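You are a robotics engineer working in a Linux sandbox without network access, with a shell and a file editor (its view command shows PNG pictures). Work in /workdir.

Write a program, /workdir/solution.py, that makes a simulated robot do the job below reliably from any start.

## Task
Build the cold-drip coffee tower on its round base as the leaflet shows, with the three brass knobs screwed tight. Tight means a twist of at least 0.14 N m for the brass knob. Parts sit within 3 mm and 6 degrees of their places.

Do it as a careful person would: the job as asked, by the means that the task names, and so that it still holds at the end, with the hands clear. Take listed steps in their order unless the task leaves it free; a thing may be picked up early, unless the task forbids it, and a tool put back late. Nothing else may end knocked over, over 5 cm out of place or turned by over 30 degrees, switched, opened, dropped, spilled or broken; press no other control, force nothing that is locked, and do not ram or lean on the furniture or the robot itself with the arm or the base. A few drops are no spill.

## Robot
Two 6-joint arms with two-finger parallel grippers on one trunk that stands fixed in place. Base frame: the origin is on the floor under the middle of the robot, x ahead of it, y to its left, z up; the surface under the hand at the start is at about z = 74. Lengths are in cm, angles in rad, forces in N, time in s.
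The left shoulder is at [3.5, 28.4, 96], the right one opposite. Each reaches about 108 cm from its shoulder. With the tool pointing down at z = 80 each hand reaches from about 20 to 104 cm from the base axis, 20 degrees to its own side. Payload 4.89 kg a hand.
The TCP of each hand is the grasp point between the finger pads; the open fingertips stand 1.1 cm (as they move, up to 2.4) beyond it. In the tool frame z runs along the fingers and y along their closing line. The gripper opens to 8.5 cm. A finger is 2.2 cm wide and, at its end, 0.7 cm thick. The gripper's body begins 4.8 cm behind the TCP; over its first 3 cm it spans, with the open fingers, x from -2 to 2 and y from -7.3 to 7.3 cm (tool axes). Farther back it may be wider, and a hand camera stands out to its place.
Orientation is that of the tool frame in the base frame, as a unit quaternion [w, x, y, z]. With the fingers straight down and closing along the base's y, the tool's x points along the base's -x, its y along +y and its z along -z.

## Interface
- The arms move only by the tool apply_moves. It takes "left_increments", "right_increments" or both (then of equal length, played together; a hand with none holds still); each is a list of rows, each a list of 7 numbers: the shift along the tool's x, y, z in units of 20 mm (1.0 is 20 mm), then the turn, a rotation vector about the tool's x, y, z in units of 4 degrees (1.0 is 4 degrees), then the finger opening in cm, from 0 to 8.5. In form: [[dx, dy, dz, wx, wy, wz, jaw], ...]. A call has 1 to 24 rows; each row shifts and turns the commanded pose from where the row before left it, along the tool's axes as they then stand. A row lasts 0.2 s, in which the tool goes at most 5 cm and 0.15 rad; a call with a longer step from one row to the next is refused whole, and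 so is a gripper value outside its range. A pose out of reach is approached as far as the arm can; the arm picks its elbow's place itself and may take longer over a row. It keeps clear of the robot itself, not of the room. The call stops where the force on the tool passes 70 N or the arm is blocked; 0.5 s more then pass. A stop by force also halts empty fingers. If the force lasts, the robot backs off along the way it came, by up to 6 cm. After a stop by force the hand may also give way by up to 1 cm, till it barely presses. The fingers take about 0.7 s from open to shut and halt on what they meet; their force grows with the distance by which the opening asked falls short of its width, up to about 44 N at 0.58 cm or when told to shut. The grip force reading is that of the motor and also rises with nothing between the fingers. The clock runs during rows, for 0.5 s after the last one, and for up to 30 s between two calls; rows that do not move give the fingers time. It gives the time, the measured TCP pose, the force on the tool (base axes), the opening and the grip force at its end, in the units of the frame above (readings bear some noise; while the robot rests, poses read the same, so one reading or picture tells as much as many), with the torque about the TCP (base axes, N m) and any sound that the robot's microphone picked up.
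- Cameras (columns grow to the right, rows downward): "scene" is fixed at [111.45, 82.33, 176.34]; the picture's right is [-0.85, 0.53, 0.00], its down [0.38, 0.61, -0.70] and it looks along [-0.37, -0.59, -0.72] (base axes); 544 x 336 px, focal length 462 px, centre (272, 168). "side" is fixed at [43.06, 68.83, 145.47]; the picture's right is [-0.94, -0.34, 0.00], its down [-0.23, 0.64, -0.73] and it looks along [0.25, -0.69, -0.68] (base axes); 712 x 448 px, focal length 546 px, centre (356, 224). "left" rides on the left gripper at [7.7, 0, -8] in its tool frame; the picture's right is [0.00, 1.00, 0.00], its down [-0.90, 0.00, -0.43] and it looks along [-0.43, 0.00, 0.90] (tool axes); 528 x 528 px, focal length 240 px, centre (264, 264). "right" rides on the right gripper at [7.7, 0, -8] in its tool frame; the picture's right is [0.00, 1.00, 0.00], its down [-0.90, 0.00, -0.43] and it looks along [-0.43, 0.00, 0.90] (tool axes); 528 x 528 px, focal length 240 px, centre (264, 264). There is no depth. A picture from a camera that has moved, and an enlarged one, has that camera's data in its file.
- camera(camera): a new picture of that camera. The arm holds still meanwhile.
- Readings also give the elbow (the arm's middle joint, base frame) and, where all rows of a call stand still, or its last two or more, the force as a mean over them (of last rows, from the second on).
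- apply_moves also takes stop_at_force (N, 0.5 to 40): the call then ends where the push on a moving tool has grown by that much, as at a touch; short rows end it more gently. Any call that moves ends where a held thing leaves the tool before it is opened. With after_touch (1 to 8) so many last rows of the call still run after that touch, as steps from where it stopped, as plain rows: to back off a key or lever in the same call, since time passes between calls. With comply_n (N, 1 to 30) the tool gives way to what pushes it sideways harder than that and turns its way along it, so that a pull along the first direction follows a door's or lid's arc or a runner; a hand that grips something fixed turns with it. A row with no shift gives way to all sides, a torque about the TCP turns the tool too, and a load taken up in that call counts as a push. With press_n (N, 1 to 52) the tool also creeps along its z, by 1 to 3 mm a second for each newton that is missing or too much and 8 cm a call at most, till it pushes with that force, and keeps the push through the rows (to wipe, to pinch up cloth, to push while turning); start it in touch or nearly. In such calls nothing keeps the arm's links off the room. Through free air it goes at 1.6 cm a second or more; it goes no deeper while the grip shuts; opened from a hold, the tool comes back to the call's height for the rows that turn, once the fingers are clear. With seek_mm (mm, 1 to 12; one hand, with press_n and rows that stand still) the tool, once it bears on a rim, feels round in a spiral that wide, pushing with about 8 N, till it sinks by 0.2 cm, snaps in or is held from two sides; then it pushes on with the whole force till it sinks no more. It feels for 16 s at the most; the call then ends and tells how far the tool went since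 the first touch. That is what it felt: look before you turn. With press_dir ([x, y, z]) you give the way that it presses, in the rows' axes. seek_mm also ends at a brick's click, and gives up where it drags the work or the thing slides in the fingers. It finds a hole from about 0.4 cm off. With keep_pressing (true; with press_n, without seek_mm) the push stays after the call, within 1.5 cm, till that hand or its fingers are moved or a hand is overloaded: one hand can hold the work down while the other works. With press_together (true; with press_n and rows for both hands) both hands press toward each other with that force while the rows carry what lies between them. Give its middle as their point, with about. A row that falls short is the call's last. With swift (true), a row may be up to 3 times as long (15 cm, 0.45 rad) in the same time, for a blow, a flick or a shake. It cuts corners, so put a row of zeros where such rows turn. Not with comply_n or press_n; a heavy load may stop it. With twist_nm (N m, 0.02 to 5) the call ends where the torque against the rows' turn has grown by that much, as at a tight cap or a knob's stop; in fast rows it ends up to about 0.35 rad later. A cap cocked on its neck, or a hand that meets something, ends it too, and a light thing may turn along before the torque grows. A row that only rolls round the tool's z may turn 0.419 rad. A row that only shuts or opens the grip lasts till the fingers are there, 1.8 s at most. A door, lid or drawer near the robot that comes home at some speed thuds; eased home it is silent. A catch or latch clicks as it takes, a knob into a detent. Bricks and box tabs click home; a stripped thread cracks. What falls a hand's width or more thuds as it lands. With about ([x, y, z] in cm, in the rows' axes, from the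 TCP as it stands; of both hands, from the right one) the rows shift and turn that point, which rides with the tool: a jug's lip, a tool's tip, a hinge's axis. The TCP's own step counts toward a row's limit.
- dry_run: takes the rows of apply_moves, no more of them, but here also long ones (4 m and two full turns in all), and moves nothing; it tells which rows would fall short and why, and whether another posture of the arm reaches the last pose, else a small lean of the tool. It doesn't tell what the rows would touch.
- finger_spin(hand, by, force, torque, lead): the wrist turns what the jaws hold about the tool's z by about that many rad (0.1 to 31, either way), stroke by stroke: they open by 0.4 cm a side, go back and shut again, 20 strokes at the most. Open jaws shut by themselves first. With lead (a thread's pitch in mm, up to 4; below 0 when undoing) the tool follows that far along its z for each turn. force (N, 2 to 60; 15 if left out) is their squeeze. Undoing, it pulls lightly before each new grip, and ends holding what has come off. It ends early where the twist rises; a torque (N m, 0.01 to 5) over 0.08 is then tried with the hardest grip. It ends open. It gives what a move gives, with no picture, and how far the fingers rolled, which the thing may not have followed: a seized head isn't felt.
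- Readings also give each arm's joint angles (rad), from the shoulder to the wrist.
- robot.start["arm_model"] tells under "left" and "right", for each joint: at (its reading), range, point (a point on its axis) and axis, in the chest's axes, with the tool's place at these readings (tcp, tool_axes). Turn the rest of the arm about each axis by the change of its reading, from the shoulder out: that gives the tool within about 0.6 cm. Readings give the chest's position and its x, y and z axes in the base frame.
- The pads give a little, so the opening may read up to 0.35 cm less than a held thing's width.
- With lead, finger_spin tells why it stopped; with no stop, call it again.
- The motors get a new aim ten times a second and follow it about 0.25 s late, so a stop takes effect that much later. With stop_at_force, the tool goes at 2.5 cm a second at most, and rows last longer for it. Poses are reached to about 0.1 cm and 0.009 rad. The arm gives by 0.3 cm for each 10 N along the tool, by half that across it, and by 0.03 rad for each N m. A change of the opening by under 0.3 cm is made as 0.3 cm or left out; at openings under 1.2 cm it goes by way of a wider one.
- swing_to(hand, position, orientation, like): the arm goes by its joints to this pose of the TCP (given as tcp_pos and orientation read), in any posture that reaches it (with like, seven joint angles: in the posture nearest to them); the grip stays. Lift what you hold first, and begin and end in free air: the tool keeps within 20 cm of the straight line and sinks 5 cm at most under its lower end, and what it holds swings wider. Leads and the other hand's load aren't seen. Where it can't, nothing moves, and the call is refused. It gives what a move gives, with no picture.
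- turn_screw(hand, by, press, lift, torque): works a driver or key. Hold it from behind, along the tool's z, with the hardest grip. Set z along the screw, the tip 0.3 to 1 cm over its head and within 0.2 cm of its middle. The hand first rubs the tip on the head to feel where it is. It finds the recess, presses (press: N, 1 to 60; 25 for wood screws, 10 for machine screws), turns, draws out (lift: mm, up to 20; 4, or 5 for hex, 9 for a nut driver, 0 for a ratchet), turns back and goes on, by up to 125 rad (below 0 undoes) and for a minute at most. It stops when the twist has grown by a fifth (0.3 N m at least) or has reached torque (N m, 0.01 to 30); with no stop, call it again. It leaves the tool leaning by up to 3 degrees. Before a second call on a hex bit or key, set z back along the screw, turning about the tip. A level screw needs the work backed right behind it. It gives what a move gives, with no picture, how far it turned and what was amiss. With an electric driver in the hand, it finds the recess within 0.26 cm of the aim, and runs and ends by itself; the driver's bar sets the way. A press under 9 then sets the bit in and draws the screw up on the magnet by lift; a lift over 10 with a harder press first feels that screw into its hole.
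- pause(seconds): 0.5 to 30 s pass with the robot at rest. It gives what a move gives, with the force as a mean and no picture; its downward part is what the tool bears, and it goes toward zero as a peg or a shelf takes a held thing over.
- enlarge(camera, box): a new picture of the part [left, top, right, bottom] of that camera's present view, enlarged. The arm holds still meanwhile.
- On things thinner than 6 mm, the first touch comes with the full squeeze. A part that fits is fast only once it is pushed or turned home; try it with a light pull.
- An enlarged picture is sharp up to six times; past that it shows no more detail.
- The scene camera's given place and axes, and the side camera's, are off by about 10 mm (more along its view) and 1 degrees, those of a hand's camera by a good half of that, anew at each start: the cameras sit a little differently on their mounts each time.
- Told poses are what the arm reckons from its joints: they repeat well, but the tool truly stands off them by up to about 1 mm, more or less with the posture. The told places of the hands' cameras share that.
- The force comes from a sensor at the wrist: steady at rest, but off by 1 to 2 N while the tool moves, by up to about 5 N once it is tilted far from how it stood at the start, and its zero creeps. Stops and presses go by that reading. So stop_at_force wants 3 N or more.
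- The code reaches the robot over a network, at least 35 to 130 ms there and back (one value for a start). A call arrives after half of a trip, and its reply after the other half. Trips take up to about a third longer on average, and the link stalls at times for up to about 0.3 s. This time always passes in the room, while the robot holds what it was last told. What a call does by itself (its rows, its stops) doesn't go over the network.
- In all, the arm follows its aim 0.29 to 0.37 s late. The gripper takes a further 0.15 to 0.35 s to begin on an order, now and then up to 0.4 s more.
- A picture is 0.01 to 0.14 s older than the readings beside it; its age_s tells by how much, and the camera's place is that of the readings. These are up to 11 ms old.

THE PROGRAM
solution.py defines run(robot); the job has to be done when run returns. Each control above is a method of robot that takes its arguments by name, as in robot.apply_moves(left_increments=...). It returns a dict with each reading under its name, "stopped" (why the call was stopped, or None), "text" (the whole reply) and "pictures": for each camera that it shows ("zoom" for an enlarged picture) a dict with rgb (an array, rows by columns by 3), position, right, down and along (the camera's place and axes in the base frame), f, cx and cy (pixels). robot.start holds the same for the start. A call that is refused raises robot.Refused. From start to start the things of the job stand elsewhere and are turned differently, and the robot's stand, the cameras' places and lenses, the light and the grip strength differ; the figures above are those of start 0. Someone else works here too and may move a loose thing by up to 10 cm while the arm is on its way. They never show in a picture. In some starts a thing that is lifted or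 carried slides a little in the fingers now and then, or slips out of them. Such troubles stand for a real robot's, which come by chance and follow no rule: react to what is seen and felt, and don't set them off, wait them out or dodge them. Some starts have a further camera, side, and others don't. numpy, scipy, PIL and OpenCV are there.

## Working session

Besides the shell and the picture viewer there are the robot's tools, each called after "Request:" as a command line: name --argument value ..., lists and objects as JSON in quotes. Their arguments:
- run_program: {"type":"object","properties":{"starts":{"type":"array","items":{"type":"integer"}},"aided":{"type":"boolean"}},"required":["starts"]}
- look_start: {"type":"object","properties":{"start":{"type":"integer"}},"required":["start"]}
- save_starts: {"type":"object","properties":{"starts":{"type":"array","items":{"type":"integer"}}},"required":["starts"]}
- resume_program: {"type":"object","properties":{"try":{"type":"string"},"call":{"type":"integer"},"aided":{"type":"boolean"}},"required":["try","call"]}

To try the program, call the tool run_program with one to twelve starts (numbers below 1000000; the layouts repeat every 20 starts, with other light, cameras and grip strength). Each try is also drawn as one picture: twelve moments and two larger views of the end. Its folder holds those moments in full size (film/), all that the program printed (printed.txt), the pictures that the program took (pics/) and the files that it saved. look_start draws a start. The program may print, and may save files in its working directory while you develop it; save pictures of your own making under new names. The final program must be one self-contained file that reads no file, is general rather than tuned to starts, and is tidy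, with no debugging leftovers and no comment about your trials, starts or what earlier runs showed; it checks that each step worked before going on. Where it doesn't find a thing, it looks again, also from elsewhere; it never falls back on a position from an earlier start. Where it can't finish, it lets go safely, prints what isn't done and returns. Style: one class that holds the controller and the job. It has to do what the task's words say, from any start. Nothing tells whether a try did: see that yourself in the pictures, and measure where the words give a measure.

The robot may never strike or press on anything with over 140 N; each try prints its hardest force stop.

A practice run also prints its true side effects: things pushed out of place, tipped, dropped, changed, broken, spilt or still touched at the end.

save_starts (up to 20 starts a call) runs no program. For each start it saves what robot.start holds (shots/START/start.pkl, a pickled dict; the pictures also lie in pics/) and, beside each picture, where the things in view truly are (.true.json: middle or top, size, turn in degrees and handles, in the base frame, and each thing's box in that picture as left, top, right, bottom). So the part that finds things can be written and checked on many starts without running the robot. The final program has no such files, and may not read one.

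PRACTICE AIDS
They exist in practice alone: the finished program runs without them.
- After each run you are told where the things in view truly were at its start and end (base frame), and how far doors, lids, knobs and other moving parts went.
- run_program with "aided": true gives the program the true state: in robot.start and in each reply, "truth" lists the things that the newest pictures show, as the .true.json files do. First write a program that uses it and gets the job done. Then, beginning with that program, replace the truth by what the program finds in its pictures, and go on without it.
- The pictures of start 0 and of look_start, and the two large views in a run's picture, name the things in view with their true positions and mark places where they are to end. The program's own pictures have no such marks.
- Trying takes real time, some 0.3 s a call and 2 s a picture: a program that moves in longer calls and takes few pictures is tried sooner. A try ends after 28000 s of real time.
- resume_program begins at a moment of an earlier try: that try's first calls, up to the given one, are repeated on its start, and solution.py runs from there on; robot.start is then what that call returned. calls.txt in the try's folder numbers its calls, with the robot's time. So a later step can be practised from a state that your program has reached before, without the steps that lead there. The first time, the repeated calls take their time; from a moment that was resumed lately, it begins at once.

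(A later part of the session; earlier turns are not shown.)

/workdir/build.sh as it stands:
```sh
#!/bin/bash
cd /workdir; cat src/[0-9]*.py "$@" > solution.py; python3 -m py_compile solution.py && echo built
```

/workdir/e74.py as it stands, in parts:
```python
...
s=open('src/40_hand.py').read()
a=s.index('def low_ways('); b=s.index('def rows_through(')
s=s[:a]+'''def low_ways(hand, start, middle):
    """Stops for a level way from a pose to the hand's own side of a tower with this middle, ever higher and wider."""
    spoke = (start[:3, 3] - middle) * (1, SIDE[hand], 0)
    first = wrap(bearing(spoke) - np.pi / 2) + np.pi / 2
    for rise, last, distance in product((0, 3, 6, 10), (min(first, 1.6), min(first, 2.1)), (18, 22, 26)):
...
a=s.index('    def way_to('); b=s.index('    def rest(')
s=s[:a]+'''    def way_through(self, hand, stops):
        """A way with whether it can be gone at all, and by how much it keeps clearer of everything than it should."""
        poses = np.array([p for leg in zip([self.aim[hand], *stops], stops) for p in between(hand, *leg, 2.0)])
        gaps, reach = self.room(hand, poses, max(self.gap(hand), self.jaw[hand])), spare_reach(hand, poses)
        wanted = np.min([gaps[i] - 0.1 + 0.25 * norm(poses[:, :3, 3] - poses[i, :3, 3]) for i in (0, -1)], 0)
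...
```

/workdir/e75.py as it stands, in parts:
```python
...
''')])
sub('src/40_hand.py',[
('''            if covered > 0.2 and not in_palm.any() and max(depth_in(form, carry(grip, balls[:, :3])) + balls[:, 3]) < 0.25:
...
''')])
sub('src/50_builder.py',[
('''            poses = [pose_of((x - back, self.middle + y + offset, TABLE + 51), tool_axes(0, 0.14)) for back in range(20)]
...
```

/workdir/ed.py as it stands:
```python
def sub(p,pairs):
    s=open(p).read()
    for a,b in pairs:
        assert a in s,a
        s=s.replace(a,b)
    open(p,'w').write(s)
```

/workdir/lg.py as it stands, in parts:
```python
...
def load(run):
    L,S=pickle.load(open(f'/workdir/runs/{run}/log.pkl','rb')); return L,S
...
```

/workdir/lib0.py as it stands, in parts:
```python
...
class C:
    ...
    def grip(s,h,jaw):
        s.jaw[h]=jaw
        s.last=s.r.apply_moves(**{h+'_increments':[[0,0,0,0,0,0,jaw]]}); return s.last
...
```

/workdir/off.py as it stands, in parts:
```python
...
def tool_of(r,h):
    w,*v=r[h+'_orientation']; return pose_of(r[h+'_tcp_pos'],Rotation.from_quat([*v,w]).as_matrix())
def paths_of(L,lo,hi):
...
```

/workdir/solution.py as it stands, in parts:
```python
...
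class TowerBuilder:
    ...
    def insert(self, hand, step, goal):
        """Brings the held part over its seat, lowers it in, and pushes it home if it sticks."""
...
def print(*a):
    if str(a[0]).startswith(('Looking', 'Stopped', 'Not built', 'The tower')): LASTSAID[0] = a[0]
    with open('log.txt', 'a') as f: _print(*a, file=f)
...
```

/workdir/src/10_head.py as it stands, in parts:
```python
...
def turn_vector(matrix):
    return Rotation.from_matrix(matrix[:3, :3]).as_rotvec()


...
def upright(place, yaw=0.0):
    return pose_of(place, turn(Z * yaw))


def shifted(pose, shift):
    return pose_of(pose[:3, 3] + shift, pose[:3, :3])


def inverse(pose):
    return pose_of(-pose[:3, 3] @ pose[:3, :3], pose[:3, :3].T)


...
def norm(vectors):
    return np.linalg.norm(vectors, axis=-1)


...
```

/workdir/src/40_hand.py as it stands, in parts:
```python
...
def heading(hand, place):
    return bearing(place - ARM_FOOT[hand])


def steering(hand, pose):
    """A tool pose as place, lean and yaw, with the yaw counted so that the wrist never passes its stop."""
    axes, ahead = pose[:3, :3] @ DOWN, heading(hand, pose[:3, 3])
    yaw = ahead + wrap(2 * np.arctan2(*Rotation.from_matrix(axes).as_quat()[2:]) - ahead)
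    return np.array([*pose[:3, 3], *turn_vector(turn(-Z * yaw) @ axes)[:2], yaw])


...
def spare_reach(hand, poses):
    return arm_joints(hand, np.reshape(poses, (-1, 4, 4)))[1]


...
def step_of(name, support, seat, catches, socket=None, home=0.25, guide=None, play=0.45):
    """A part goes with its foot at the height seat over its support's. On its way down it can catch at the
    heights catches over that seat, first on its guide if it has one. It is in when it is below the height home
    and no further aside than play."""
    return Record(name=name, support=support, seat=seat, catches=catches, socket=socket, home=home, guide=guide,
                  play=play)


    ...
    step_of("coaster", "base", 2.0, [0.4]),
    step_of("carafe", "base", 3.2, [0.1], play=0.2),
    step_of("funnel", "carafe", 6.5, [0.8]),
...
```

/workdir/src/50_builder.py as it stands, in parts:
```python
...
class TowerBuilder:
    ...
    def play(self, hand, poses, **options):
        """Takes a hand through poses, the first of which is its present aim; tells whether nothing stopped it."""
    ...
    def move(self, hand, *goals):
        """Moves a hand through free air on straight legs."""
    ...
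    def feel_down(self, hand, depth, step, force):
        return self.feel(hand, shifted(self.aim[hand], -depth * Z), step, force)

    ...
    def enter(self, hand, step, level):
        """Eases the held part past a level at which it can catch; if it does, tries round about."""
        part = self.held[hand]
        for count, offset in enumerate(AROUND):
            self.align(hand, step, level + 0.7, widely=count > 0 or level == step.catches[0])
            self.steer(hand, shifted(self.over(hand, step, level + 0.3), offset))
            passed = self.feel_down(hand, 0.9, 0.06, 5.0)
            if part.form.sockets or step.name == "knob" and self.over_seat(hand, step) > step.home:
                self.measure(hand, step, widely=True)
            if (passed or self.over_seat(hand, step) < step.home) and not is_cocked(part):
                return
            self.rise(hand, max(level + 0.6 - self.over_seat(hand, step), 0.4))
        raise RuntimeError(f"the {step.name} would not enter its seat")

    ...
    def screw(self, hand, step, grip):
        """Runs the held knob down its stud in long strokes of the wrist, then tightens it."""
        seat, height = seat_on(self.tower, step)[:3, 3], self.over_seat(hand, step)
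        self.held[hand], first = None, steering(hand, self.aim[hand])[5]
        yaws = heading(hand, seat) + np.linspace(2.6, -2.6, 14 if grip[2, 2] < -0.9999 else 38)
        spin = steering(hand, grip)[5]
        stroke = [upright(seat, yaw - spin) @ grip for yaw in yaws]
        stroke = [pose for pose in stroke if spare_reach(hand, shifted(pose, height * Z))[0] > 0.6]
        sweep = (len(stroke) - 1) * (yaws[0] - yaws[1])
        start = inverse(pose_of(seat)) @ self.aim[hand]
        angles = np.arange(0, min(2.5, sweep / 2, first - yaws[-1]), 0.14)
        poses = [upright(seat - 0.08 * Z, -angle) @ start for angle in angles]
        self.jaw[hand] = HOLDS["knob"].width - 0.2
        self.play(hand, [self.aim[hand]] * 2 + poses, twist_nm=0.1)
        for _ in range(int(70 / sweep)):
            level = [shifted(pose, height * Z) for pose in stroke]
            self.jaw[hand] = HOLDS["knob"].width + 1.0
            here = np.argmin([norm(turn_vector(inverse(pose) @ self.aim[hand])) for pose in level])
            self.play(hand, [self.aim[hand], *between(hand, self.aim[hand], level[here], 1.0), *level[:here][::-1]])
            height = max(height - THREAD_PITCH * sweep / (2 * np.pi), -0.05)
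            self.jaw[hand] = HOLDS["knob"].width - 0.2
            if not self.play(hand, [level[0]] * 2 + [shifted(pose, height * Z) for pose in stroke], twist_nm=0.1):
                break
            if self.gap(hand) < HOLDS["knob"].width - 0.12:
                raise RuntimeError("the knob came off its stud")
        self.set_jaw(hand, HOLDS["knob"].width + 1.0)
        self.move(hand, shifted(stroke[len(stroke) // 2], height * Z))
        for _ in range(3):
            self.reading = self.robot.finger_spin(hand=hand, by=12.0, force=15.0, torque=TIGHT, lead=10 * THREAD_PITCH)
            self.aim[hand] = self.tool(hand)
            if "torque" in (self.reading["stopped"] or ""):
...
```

```bash
cd /workdir && cat > t80.py <<'E'
import pickle, numpy as np, sys, glob
np.set_printoptions(precision=2, suppress=True, linewidth=200)
sys.path.insert(0,'.')
import solution
for d in sorted(sum((glob.glob(f'runs/{r}*') for r in sys.argv[1:]),[])):
    try: L,S=pickle.load(open(d+'/log.pkl','rb'))
    except Exception: continue
    seq=[];out=[]
    for e in L:
        if e[0]!='call': continue
        if 'twist_nm' in e[3]:
            h='left' if 'left_increments' in e[3] else 'right'
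            seq.append((e[1],h,e[4]))
        elif e[2] in('finger_spin','enlarge') and seq:
            full=[s for s in seq[1:] if not s[2]['stopped']]
            if len(full)>1:
                h=full[0][1]; a,b=full[0][2],full[-1][2]
                out.append('#%d n%d drift%s elbow %.2f'%(seq[0][0],len(full),np.subtract(b[h+'_tcp_pos'],a[h+'_tcp_pos'])[:2]*10,a[h+'_joint angles'][3]))
            seq=[]
    print(d[5:],' | '.join(out))
E
python3 t80.py 023 024 025 026
```

```text
023_start301 
023_start302 
023_start303 
023_start304 #622 n6 drift[0.1 0.2] elbow 1.37 | #663 n6 drift[-0.2 -0.4] elbow 0.94 | #703 n6 drift[0.  0.5] elbow 1.20
023_start305 
023_start306 #396 n6 drift[-0.1 -0.4] elbow 1.49 | #437 n7 drift[-0.2 -0.1] elbow 1.34 | #482 n6 drift[-0.5 -0.3] elbow 1.10
024_start307 
024_start308 #644 n6 drift[0.  0.2] elbow 0.76 | #684 n6 drift[ 0.3 -0.2] elbow 0.76 | #725 n12 drift[-7.9 -4.7] elbow 0.35
024_start309 
024_start310 #501 n6 drift[0.2 0. ] elbow 1.13 | #606 n6 drift[0.7 0.2] elbow 1.58 | #647 n6 drift[-0.5  0.1] elbow 0.71
024_start311 #474 n6 drift[0.4 0. ] elbow 1.21 | #517 n6 drift[0.  0.2] elbow 1.22 | #560 n6 drift[-0.3 -0.5] elbow 0.70
024_start312 #446 n6 drift[ 0.2 -0.1] elbow 0.88 | #486 n6 drift[-0.2  0.1] elbow 1.12
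025_start313 #427 n6 drift[-0.1  0. ] elbow 1.57 | #469 n6 drift[-0.3  0.2] elbow 1.20 | #512 n13 drift[-2.4 -1.7] elbow 1.13
025_start314 #450 n6 drift[-0.3  0.1] elbow 0.70 | #568 n6 drift[ 0.  -0.1] elbow 1.30 | #612 n20 drift[-6.   2.9] elbow 0.54
025_start315 #502 n6 drift[-0.5 -0.1] elbow 1.05 | #545 n6 drift[-0.1 -0.6] elbow 0.85 | #600 n5 drift[-0.1  0.3] elbow 0.75
025_start316 #754 n6 drift[-0.2 -0.2] elbow 1.07 | #792 n13 drift[-1.7  1.2] elbow 1.42
025_start317 #583 n6 drift[0.1 0.3] elbow 0.93 | #626 n6 drift[ 0.  -0.1] elbow 1.16
025_start318 #520 n6 drift[-0.2 -0.3] elbow 0.73 | #563 n6 drift[0.3 0.1] elbow 0.94 | #603 n6 drift[0.2 0.3] elbow 0.81
026_start400 #450 n6 drift[-0.1  0. ] elbow 0.72 | #494 n6 drift[0.4 0. ] elbow 0.99 | #533 n15 drift[-9.7  5. ] elbow 0.44
026_start401 #643 n6 drift[ 0.3 -0.1] elbow 1.25 | #684 n6 drift[0.1 0.3] elbow 1.18 | #727 n6 drift[0.1 0.2] elbow 0.97
026_start402 #570 n6 drift[ 0.1 -0.2] elbow 1.26 | #610 n7 drift[0.1 0.3] elbow 1.43 | #655 n6 drift[ 0.  -0.5] elbow 1.03
026_start403 #474 n6 drift[-0.1  0.1] elbow 0.63 | #516 n6 drift[ 0.  -0.3] elbow 1.16 | #584 n6 drift[-0.3 -0.1] elbow 0.80
026_start404 #491 n6 drift[0.5 0.5] elbow 1.21 | #542 n6 drift[-0.2  0. ] elbow 1.37 | #586 n6 drift[ 0.  -0.2] elbow 0.95
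026_start405 #529 n6 drift[0.1 0.3] elbow 1.52 | #644 n6 drift[-0.1 -0.1] elbow 1.01 | #685 n6 drift[-0.1 -0.2] elbow 1.18
```

```bash
cd /workdir && cat > t81.py <<'E'
from off import *
L,S=load('026_start400')
for n,h,P,r in paths_of(L,1,563):
    if r['stopped']: continue
    T=tool_of(r,h); d=(T-P[-1])[:3,3]; rot=sum(norm(turn_vector(inverse(a)@b)) for a,b in zip(P,P[1:])); dist=sum(norm((a-b)[:3,3]) for a,b in zip(P,P[1:]))
    if (n<60 and rot>0.5) or n>530 or 450<=n<458: print(n,h,len(P)-1,'rot %.2f dist %.2f'%(rot,dist),'miss mm',d*10,'deg',np.degrees(turn_vector(T@inverse(P[-1]))))
E
python3 t81.py
```

```text
14 left 23 rot 1.91 dist 34.50 miss mm [ 0.77 -0.12  0.83] deg [-0.25 -0.28  0.05]
16 left 19 rot 1.34 dist 14.82 miss mm [-0.06 -0.4   0.85] deg [ 0.14  0.26 -0.07]
18 left 7 rot 0.53 dist 13.55 miss mm [-0.19  0.14 -0.65] deg [-0.13 -0.22 -0.06]
20 left 18 rot 1.32 dist 6.03 miss mm [0.72 0.37 1.28] deg [-0.09  0.14  0.37]
22 left 17 rot 0.70 dist 46.01 miss mm [ 1.53 -0.03  0.75] deg [-0.02 -0.01 -0.18]
23 right 22 rot 1.83 dist 45.91 miss mm [-0.96  0.64  0.86] deg [-0.    0.08 -0.01]
25 right 19 rot 1.34 dist 14.82 miss mm [ 0.29 -0.02 -0.24] deg [-0.07 -0.05  0.27]
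27 right 7 rot 0.53 dist 13.55 miss mm [-0.24 -0.24  0.69] deg [ 0.32 -0.04 -0.13]
29 right 18 rot 1.32 dist 6.03 miss mm [-0.29 -0.18  0.35] deg [-0.31  0.05  0.03]
31 right 17 rot 0.78 dist 46.49 miss mm [ 0.2  -1.22 -2.3 ] deg [-0.11 -0.23 -0.  ]
32 left 23 rot 1.49 dist 20.66 miss mm [-0.39  0.8  -0.55] deg [ 0.29 -0.01  0.18]
33 right 16 rot 1.28 dist 35.40 miss mm [-0.09  1.74  0.25] deg [0.27 0.31 0.24]
35 right 13 rot 1.10 dist 12.55 miss mm [-0.58 -0.04 -0.65] deg [ 0.17 -0.29 -0.31]
37 right 13 rot 1.10 dist 12.43 miss mm [0.5  0.19 0.51] deg [-0.13 -0.05  0.27]
40 left 19 rot 1.20 dist 35.72 miss mm [-1.19 -0.63 -0.99] deg [-0.19  0.04 -0.22]
450 left 15 rot 1.68 dist 0.48 miss mm [ 0.59 -0.44  0.51] deg [-0.24  0.06  0.18]
451 left 16 rot 5.26 dist 0.41 miss mm [-0.15 -0.3  -2.7 ] deg [0.13 0.17 0.16]
452 left 16 rot 5.20 dist 0.08 miss mm [0.1  0.   0.03] deg [-0.02  0.06 -0.23]
453 left 16 rot 5.20 dist 0.00 miss mm [-0.2 -0.1  0. ] deg [ 0.02 -0.06  0.29]
454 left 16 rot 5.20 dist 0.08 miss mm [0.   0.1  0.13] deg [ 0.1  -0.06 -0.17]
455 left 16 rot 5.20 dist 0.00 miss mm [ 0.  -0.2 -0.2] deg [0.02 0.26 0.02]
456 left 16 rot 5.20 dist 0.08 miss mm [-0.1   0.4   0.13] deg [-0.02 -0.26 -0.02]
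457 left 16 rot 5.20 dist 0.00 miss mm [ 0.  -0.3 -0.2] deg [0.02 0.26 0.12]
531 left 2 rot 0.00 dist 0.41 miss mm [-0.39  0.06  0.  ] deg [-0.09 -0.05 -0.1 ]
532 left 17 rot 0.00 dist 0.90 miss mm [-0.33 -0.2   1.5 ] deg [-0.11 -0.2   0.01]
533 left 12 rot 1.26 dist 0.21 miss mm [-1.5   1.03  0.39] deg [-0.1  -0.24  5.36]
534 left 24 rot 3.01 dist 1.02 miss mm [ 0.04  0.04 -2.95] deg [0.25 0.37 0.03]
535 left 21 rot 2.53 dist 0.72 miss mm [-0.7  -0.08  0.18] deg [-0.44 -0.17 -0.22]
536 left 21 rot 2.53 dist 0.68 miss mm [-0.38  0.07 -0.81] deg [ 0.41  0.29 -0.03]
537 left 21 rot 2.53 dist 0.72 miss mm [0.18 0.23 0.59] deg [-0.18 -0.37  0.35]
538 left 21 rot 2.53 dist 0.68 miss mm [-1.11  0.38 -0.49] deg [-0.06  0.01 -0.13]
539 left 21 rot 2.53 dist 0.72 miss mm [ 0.59 -0.17  0.59] deg [0.24 0.13 0.04]
540 left 21 rot 2.53 dist 0.68 miss mm [-1.    0.28 -0.58] deg [-0.02  0.21 -0.01]
541 left 21 rot 2.53 dist 0.72 miss mm [0.4  0.42 0.39] deg [ 0.01 -0.22 -0.07]
542 left 21 rot 2.53 dist 0.68 miss mm [-1.29 -0.13 -0.38] deg [-0.26 -0.   -0.31]
543 left 21 rot 2.53 dist 0.72 miss mm [0.16 0.24 0.8 ] deg [-0.07 -0.13  0.33]
544 left 21 rot 2.53 dist 0.68 miss mm [-0.69 -0.03 -0.6 ] deg [ 0.23  0.32 -0.2 ]
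545 left 21 rot 2.53 dist 0.72 miss mm [0.18 0.63 0.6 ] deg [-0.23 -0.32  0.2 ]
546 left 21 rot 2.53 dist 0.68 miss mm [-0.79 -0.13 -0.6 ] deg [0.1  0.01 0.03]
547 left 21 rot 2.53 dist 0.72 miss mm [-0.11  0.63  0.69] deg [-0.11 -0.18 -0.18]
548 left 21 rot 2.53 dist 0.68 miss mm [-0.58 -0.83 -0.39] deg [0.17 0.33 0.19]
549 left 21 rot 2.53 dist 0.72 miss mm [-0.01  1.33  0.5 ] deg [-0.06  0.07 -0.06]
550 left 21 rot 2.53 dist 0.68 miss mm [-0.79 -1.03 -0.8 ] deg [ 0.06 -0.07  0.06]
551 left 21 rot 2.53 dist 0.72 miss mm [0.39 1.23 1.  ] deg [-0.08 -0.26 -0.2 ]
552 left 21 rot 2.53 dist 0.68 miss mm [-0.88 -0.93 -0.89] deg [-0.01  0.23 -0.06]
553 left 21 rot 2.53 dist 0.72 miss mm [-0.13  1.44  0.9 ] deg [-0.07 -0.13  0.22]
554 left 21 rot 2.53 dist 0.68 miss mm [-0.89 -1.03 -1.1 ] deg [ 0.07  0.13 -0.22]
555 left 21 rot 2.53 dist 0.72 miss mm [-0.23  1.04  1.  ] deg [ 0.09 -0.15  0.06]
556 left 21 rot 2.53 dist 0.68 miss mm [-0.38 -0.73 -0.19] deg [-0.21  0.1   0.08]
557 left 21 rot 2.53 dist 0.72 miss mm [ 0.18  1.03 -0.49] deg [0.38 0.06 0.07]
558 left 21 rot 2.53 dist 0.68 miss mm [-0.89 -0.13  0.42] deg [-0.01 -0.02 -0.2 ]
559 left 21 rot 2.53 dist 0.72 miss mm [-0.13  0.63  0.58] deg [-0.13  0.18  0.02]
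560 left 21 rot 2.53 dist 0.68 miss mm [-0.18 -0.53 -1.  ] deg [-0.1   0.09 -0.02]
561 left 21 rot 2.53 dist 0.72 miss mm [-0.92  0.94  0.81] deg [-0.23 -0.21  0.2 ]
562 left 21 rot 2.53 dist 0.68 miss mm [ 0.11 -0.83 -0.92] deg [ 0.25 -0.16 -0.06]
563 left 21 rot 2.53 dist 0.72 miss mm [-0.62  1.03  0.39] deg [-0.02  0.07  0.23]
```

```bash
cd /workdir && for s in 400 401 404 405; do echo "=== $s"; grep -av "joint \(top\|mid\|base\|short\|valve\)" runs/026_start$s/log.txt | grep -a -B4 -A7 "CAUGHT \(flask\|brew\|knob\|top\)" | grep -av "joint\|fit " | cut -c1-140; done
```

```text
=== 400
         hand flask q0.66 mm[-0.   0.1  0.2] r[0.1 0.  0. ]
      over seat 1.77 
   #651 apply_ {'stop_at_force': 5.0} z110.01 F[0.1, 0.9, 1.0] gap5.81 stopped in row 4 ( 
      over seat 1.76 CAUGHT flask
   #652 apply_ {'press_n': 12.0} z110.00 F[-0.1, -0.3, 11.6] gap5.81  
   #653 apply_ {'press_n': 25.0} z109.72 F[-1.7, -1.5, 20.7] gap5.81  
    SLID hand flask q0.64 mm[ 0.3  0.4 -1.8] r[-0.8 -2.7 -0. ]
tower moved [0. 0. 0.]
         hand flask q0.65 mm[ 0.2 -0.6  0.1] r[-0.7 -0.2 -0. ]
--
         hand flask lid q0.80 mm[ 0.2 -0.2 -0.3] r[ 0.  -0.1 -0. ]
   #731 apply_ {'stop_at_force': 5.0} z111.74 F[0.0, 0.3, 1.1] gap5.62 stopped in row 14  
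      over seat 0.58 CAUGHT flask lid
    SLID hand flask lid q0.77 mm[-0.2 -0.2  0.7] r[ 0.  -2.8 -0. ]
         hand flask lid q0.80 mm[ 0.2  0.2 -0.1] r[0.  0.6 0. ]
      over seat 0.20 
=== 401
      over seat 1.85 
         hand top shelf q0.96 mm[ 0.1  0.2 -0.3] r[-0.  -0.1 -0. ]
         hand top shelf q0.96 mm[-0. -0.  0.] r[ 0. -0.  0.]
   #454 apply_ {'stop_at_force': 5.0} z103.06 F[0.0, 0.4, -0.2] gap5.79 stopped in row 13  
      over seat 0.85 CAUGHT top shelf
    SLID hand top shelf q0.97 mm[0.2 0.1 0.1] r[ 0.2 -2.8 -0.1]
         hand top shelf q0.97 mm[-0.2 -0.5 -0.2] r[0.  0.2 0. ]
         hand top shelf q0.97 mm[0.4 0.4 0. ] r[-0.  -0.1  0. ]
   #467 apply_ {'stop_at_force': 5.0} z103.17 F[0.1, 0.1, -1.0] gap5.79 stopped in row 11  
      over seat 1.00 CAUGHT top shelf
         hand top shelf q0.97 mm[-0.3 -0.5 -0.4] r[ 0.1 -0.4 -0. ]
         hand top shelf q0.97 mm[0.2 0.5 0.2] r[-0.1 -0.  -0.1]
   #477 apply_ {'stop_at_force': 5.0} z103.30 F[-0.8, -0.2, 0.1] gap5.79 stopped in row 10  
      over seat 1.12 CAUGHT top shelf
         hand top shelf q0.97 mm[ 0.  -0.2 -0. ] r[ 0.1 -0.   0. ]
         hand top shelf q0.97 mm[-0.2  0.1 -0.1] r[-0.   0.1 -0. ]
      over seat 0.38 
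         hand top shelf q0.97 mm[-0.1 -0.1  0.3] r[-0.  0. -0.]
   #490 apply_ {'stop_at_force': 5.0} z102.21 F[-1.0, -0.1, 0.6] gap5.79 stopped in row 7 ( 
      over seat 0.02 
      release over seat 0.02
--
         hand flask lid q0.80 mm[-0.   0.2 -0. ] r[ 0.   0.2 -0. ]
      over seat 0.42 
   #831 apply_ {'stop_at_force': 5.0} z111.52 F[0.0, -0.4, 1.4] gap5.72 stopped in row 4 ( 
      over seat 0.35 CAUGHT flask lid
   #832 apply_ {'press_n': 12.0} z111.48 F[0.3, -0.8, 11.0] gap5.72  
   #833 apply_ {'press_n': 25.0} z110.94 F[0.1, -1.3, 24.2] gap5.60  
      release over seat -0.23
   CHECK flask lid q0.85 mm[-0.73  0.1  -0.22] lean 0.0 
The tower is built and its knobs are tight.
=== 404
         hand brew cylinder q0.64 mm[ 0.5 -0.1 -2.4] r[ 0.2 -0.2 -0. ]
         hand brew cylinder q0.67 mm[-0.3 -0.4  0.5] r[ 0.1  0.1 -0. ]
   #275 apply_ {'stop_at_force': 5.0} z97.98 F[-0.1, 0.1, 1.1] gap4.55 stopped in row 15  
      over seat 3.24 CAUGHT brew cylinder
         hand brew cylinder q0.67 mm[ 0.1  0.2 -0.6] r[ 0.  0. -0.]
      over seat 2.85 
   #284 apply_ {'stop_at_force': 5.0} z94.78 F[-0.1, 0.4, 1.6] gap4.55 stopped in row 22  
      over seat 0.08 
      release over seat 0.08
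--
    SLID hand knob q0.87 mm[ 0.5  0.2 -2.2] r[ 0.  -4.7  0. ]
         hand knob q0.91 mm[ 0.1  0.2 -0.3] r[0.  0.2 0. ]
   #534 apply_ {'stop_at_force': 5.0} z104.96 F[1.0, 0.3, 1.6] gap2.08 stopped in row 11  
      over seat 1.12 CAUGHT knob
         hand knob q0.89 mm[-0.  -0.2  0.5] r[-0.   0.5 -0. ]
         hand knob q0.87 mm[ 0.2  0.  -0.4] r[0.  0.1 0. ]
   #541 apply_ {'stop_at_force': 5.0} z104.43 F[1.4, -0.1, 1.6] gap2.03 stopped in row 17  
      over seat 0.59 
   #556 apply_ {'twist_nm': 0.1} z104.12 F[1.0, 0.0, 0.4] gap2.08 stopped in row 16  stopped in row 16 (left hand): the torque grew by the a
--
         hand flask q0.63 mm[-0.2 -0.1  0.1] r[-0.  -0.1  0. ]
      over seat 1.74 
   #630 apply_ {'stop_at_force': 5.0} z110.37 F[0.3, 0.6, 1.7] gap5.77 stopped in row 4 ( 
      over seat 1.74 CAUGHT flask
   #631 apply_ {'press_n': 12.0} z110.37 F[1.0, 0.7, 10.5] gap5.77  
   #632 apply_ {'press_n': 25.0} z108.57 F[-1.2, -0.6, 9.7] gap5.72  
      release over seat -0.05
   CHECK flask q0.64 mm[-0.42  0.33 -0.08] lean 0.0 
== valve stem #637 t1267 cpu129 left grade 16.8 pick [53. 49. 88.] lean [0. 0.] yaw 3 goal [71.8 17.  99.5] axis [0. 0. 1.] lean [0. 0.] yaw
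=== 405
         hand brew cylinder q0.63 mm[ 0.4 -0.9 -1.8] r[-0.1 -0.1 -0. ]
         hand brew cylinder q0.64 mm[-0.   0.1  0.7] r[-0.1  0.1  0. ]
   #330 apply_ {'stop_at_force': 5.0} z97.85 F[0.1, 0.0, 0.7] gap4.60 stopped in row 15  
      over seat 3.26 CAUGHT brew cylinder
         hand brew cylinder q0.64 mm[-0.  -0.1 -0.5] r[-0.   0.1 -0. ]
      over seat 2.85 
   #336 apply_ {'stop_at_force': 5.0} z94.68 F[-0.2, 0.2, 0.4] gap4.60 stopped in row 22  
      over seat 0.12 
      release over seat 0.12
--
         hand flask q0.60 mm[ 1.3 -0.9 -0.9] r[-0.3 -0.5 -0. ]
         hand flask q0.63 mm[-0.1 -0.1  0.5] r[-0.1  0.1 -0. ]
   #727 apply_ {'stop_at_force': 5.0} z110.05 F[-0.3, 0.1, 0.6] gap5.80 stopped in row 16  
      over seat 1.78 CAUGHT flask
         hand flask q0.62 mm[-0.   0.2 -0.3] r[-0.1 -0.2 -0. ]
      over seat 1.48 
   #736 apply_ {'stop_at_force': 5.0} z108.27 F[-0.6, -0.4, 1.0] gap5.80 stopped in row 14  
      over seat 0.03 
      release over seat 0.03
```

```bash
cd /workdir && cp -r src src_ctx7 && python3 - <<'E'
from ed import sub
sub('src/50_builder.py',[
("""        self.held[hand], first = None, steering(hand, self.aim[hand])[5]
        yaws = heading(hand, seat) + np.linspace(2.6, -2.6, 14 if grip[2, 2] < -0.9999 else 38)
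        spin = steering(hand, grip)[5]
        stroke = [upright(seat, yaw - spin) @ grip for yaw in yaws]
        stroke = [pose for pose in stroke if spare_reach(hand, shifted(pose, height * Z))[0] > 0.6]
        sweep = (len(stroke) - 1) * (yaws[0] - yaws[1])
""","""        self.held[hand], first, spin = None, steering(hand, self.aim[hand])[5], steering(hand, grip)[5]
        yaws = heading(hand, seat) + np.linspace(2.6, -2.6, 14 if grip[2, 2] < -0.9999 else 38)
        yaws = [yaw for yaw in yaws if spare_reach(hand, upright(seat + height * Z, yaw - spin) @ grip)[0] > 0.6]
        stroke, sweep = [upright(seat, yaw - spin) @ grip for yaw in yaws], yaws[0] - yaws[-1]
"""),
("""*level[:here][::-1]])
            height""","""*level[1:here][::-1]])
            self.move(hand, level[0])
            height"""),
("""            if not self.play(hand, [level[0]] * 2 + [shifted(pose, height * Z) for pose in stroke], twist_nm=0.1):
""","""            poses = [shifted(pose, height * Z) for pose in stroke]
            if not self.play(hand, [self.aim[hand]] * 2 + poses, twist_nm=0.1):
"""),
("passed = self.feel_down(hand, 0.9, 0.06, 5.0)","passed = self.feel_down(hand, 1.3 if level > 2 else 0.9, 0.06, 5.0)"),
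])
sub('src/40_hand.py',[('step_of("carafe", "base", 3.2, [0.1], play=0.2)','step_of("carafe", "base", 3.2, [0.1], home=0.6, play=0.2)')])
E
grep -n "def screw" -A38 src/50_builder.py
```

```text
723:    def screw(self, hand, step, grip):
724-        """Runs the held knob down its stud in long strokes of the wrist, then tightens it."""
725-        seat, height = seat_on(self.tower, step)[:3, 3], self.over_seat(hand, step)
726-        self.held[hand], first, spin = None, steering(hand, self.aim[hand])[5], steering(hand, grip)[5]
727-        yaws = heading(hand, seat) + np.linspace(2.6, -2.6, 14 if grip[2, 2] < -0.9999 else 38)
728-        yaws = [yaw for yaw in yaws if spare_reach(hand, upright(seat + height * Z, yaw - spin) @ grip)[0] > 0.6]
729-        stroke, sweep = [upright(seat, yaw - spin) @ grip for yaw in yaws], yaws[0] - yaws[-1]
730-        start = inverse(pose_of(seat)) @ self.aim[hand]
731-        angles = np.arange(0, min(2.5, sweep / 2, first - yaws[-1]), 0.14)
732-        poses = [upright(seat - 0.08 * Z, -angle) @ start for angle in angles]
733-        self.jaw[hand] = HOLDS["knob"].width - 0.2
734-        self.play(hand, [self.aim[hand]] * 2 + poses, twist_nm=0.1)
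735-        for _ in range(int(70 / sweep)):
736-            level = [shifted(pose, height * Z) for pose in stroke]
737-            self.jaw[hand] = HOLDS["knob"].width + 1.0
738-            here = np.argmin([norm(turn_vector(inverse(pose) @ self.aim[hand])) for pose in level])
739-            self.play(hand, [self.aim[hand], *between(hand, self.aim[hand], level[here], 1.0), *level[1:here][::-1]])
740-            self.move(hand, level[0])
741-            height = max(height - THREAD_PITCH * sweep / (2 * np.pi), -0.05)
742-            self.jaw[hand] = HOLDS["knob"].width - 0.2
743-            poses = [shifted(pose, height * Z) for pose in stroke]
744-            if not self.play(hand, [self.aim[hand]] * 2 + poses, twist_nm=0.1):
745-                break
746-            if self.gap(hand) < HOLDS["knob"].width - 0.12:
747-                raise RuntimeError("the knob came off its stud")
748-        self.set_jaw(hand, HOLDS["knob"].width + 1.0)
749-        self.move(hand, shifted(stroke[len(stroke) // 2], height * Z))
750-        for _ in range(3):
751-            self.reading = self.robot.finger_spin(hand=hand, by=12.0, force=15.0, torque=TIGHT, lead=10 * THREAD_PITCH)
752-            self.aim[hand] = self.tool(hand)
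753-            if "torque" in (self.reading["stopped"] or ""):
754-                return
755-        raise RuntimeError("the knob would not get tight")
756-
757-    def see_posts(self, plan, step):
758-        """Looks at the posts that are to carry a shelf, from where the hand will hold it."""
759-        posts = named(self.built(), step.support)
760-        self.travel(plan.hand, shifted(plan.goal @ plan.grip, carry_height(step) * Z), WIDE_OPEN)
761-        view = self.look_at(plan.hand, posts, 0.8)
```

```bash
cd /workdir && ./build.sh dev.py
```

```text
built
```

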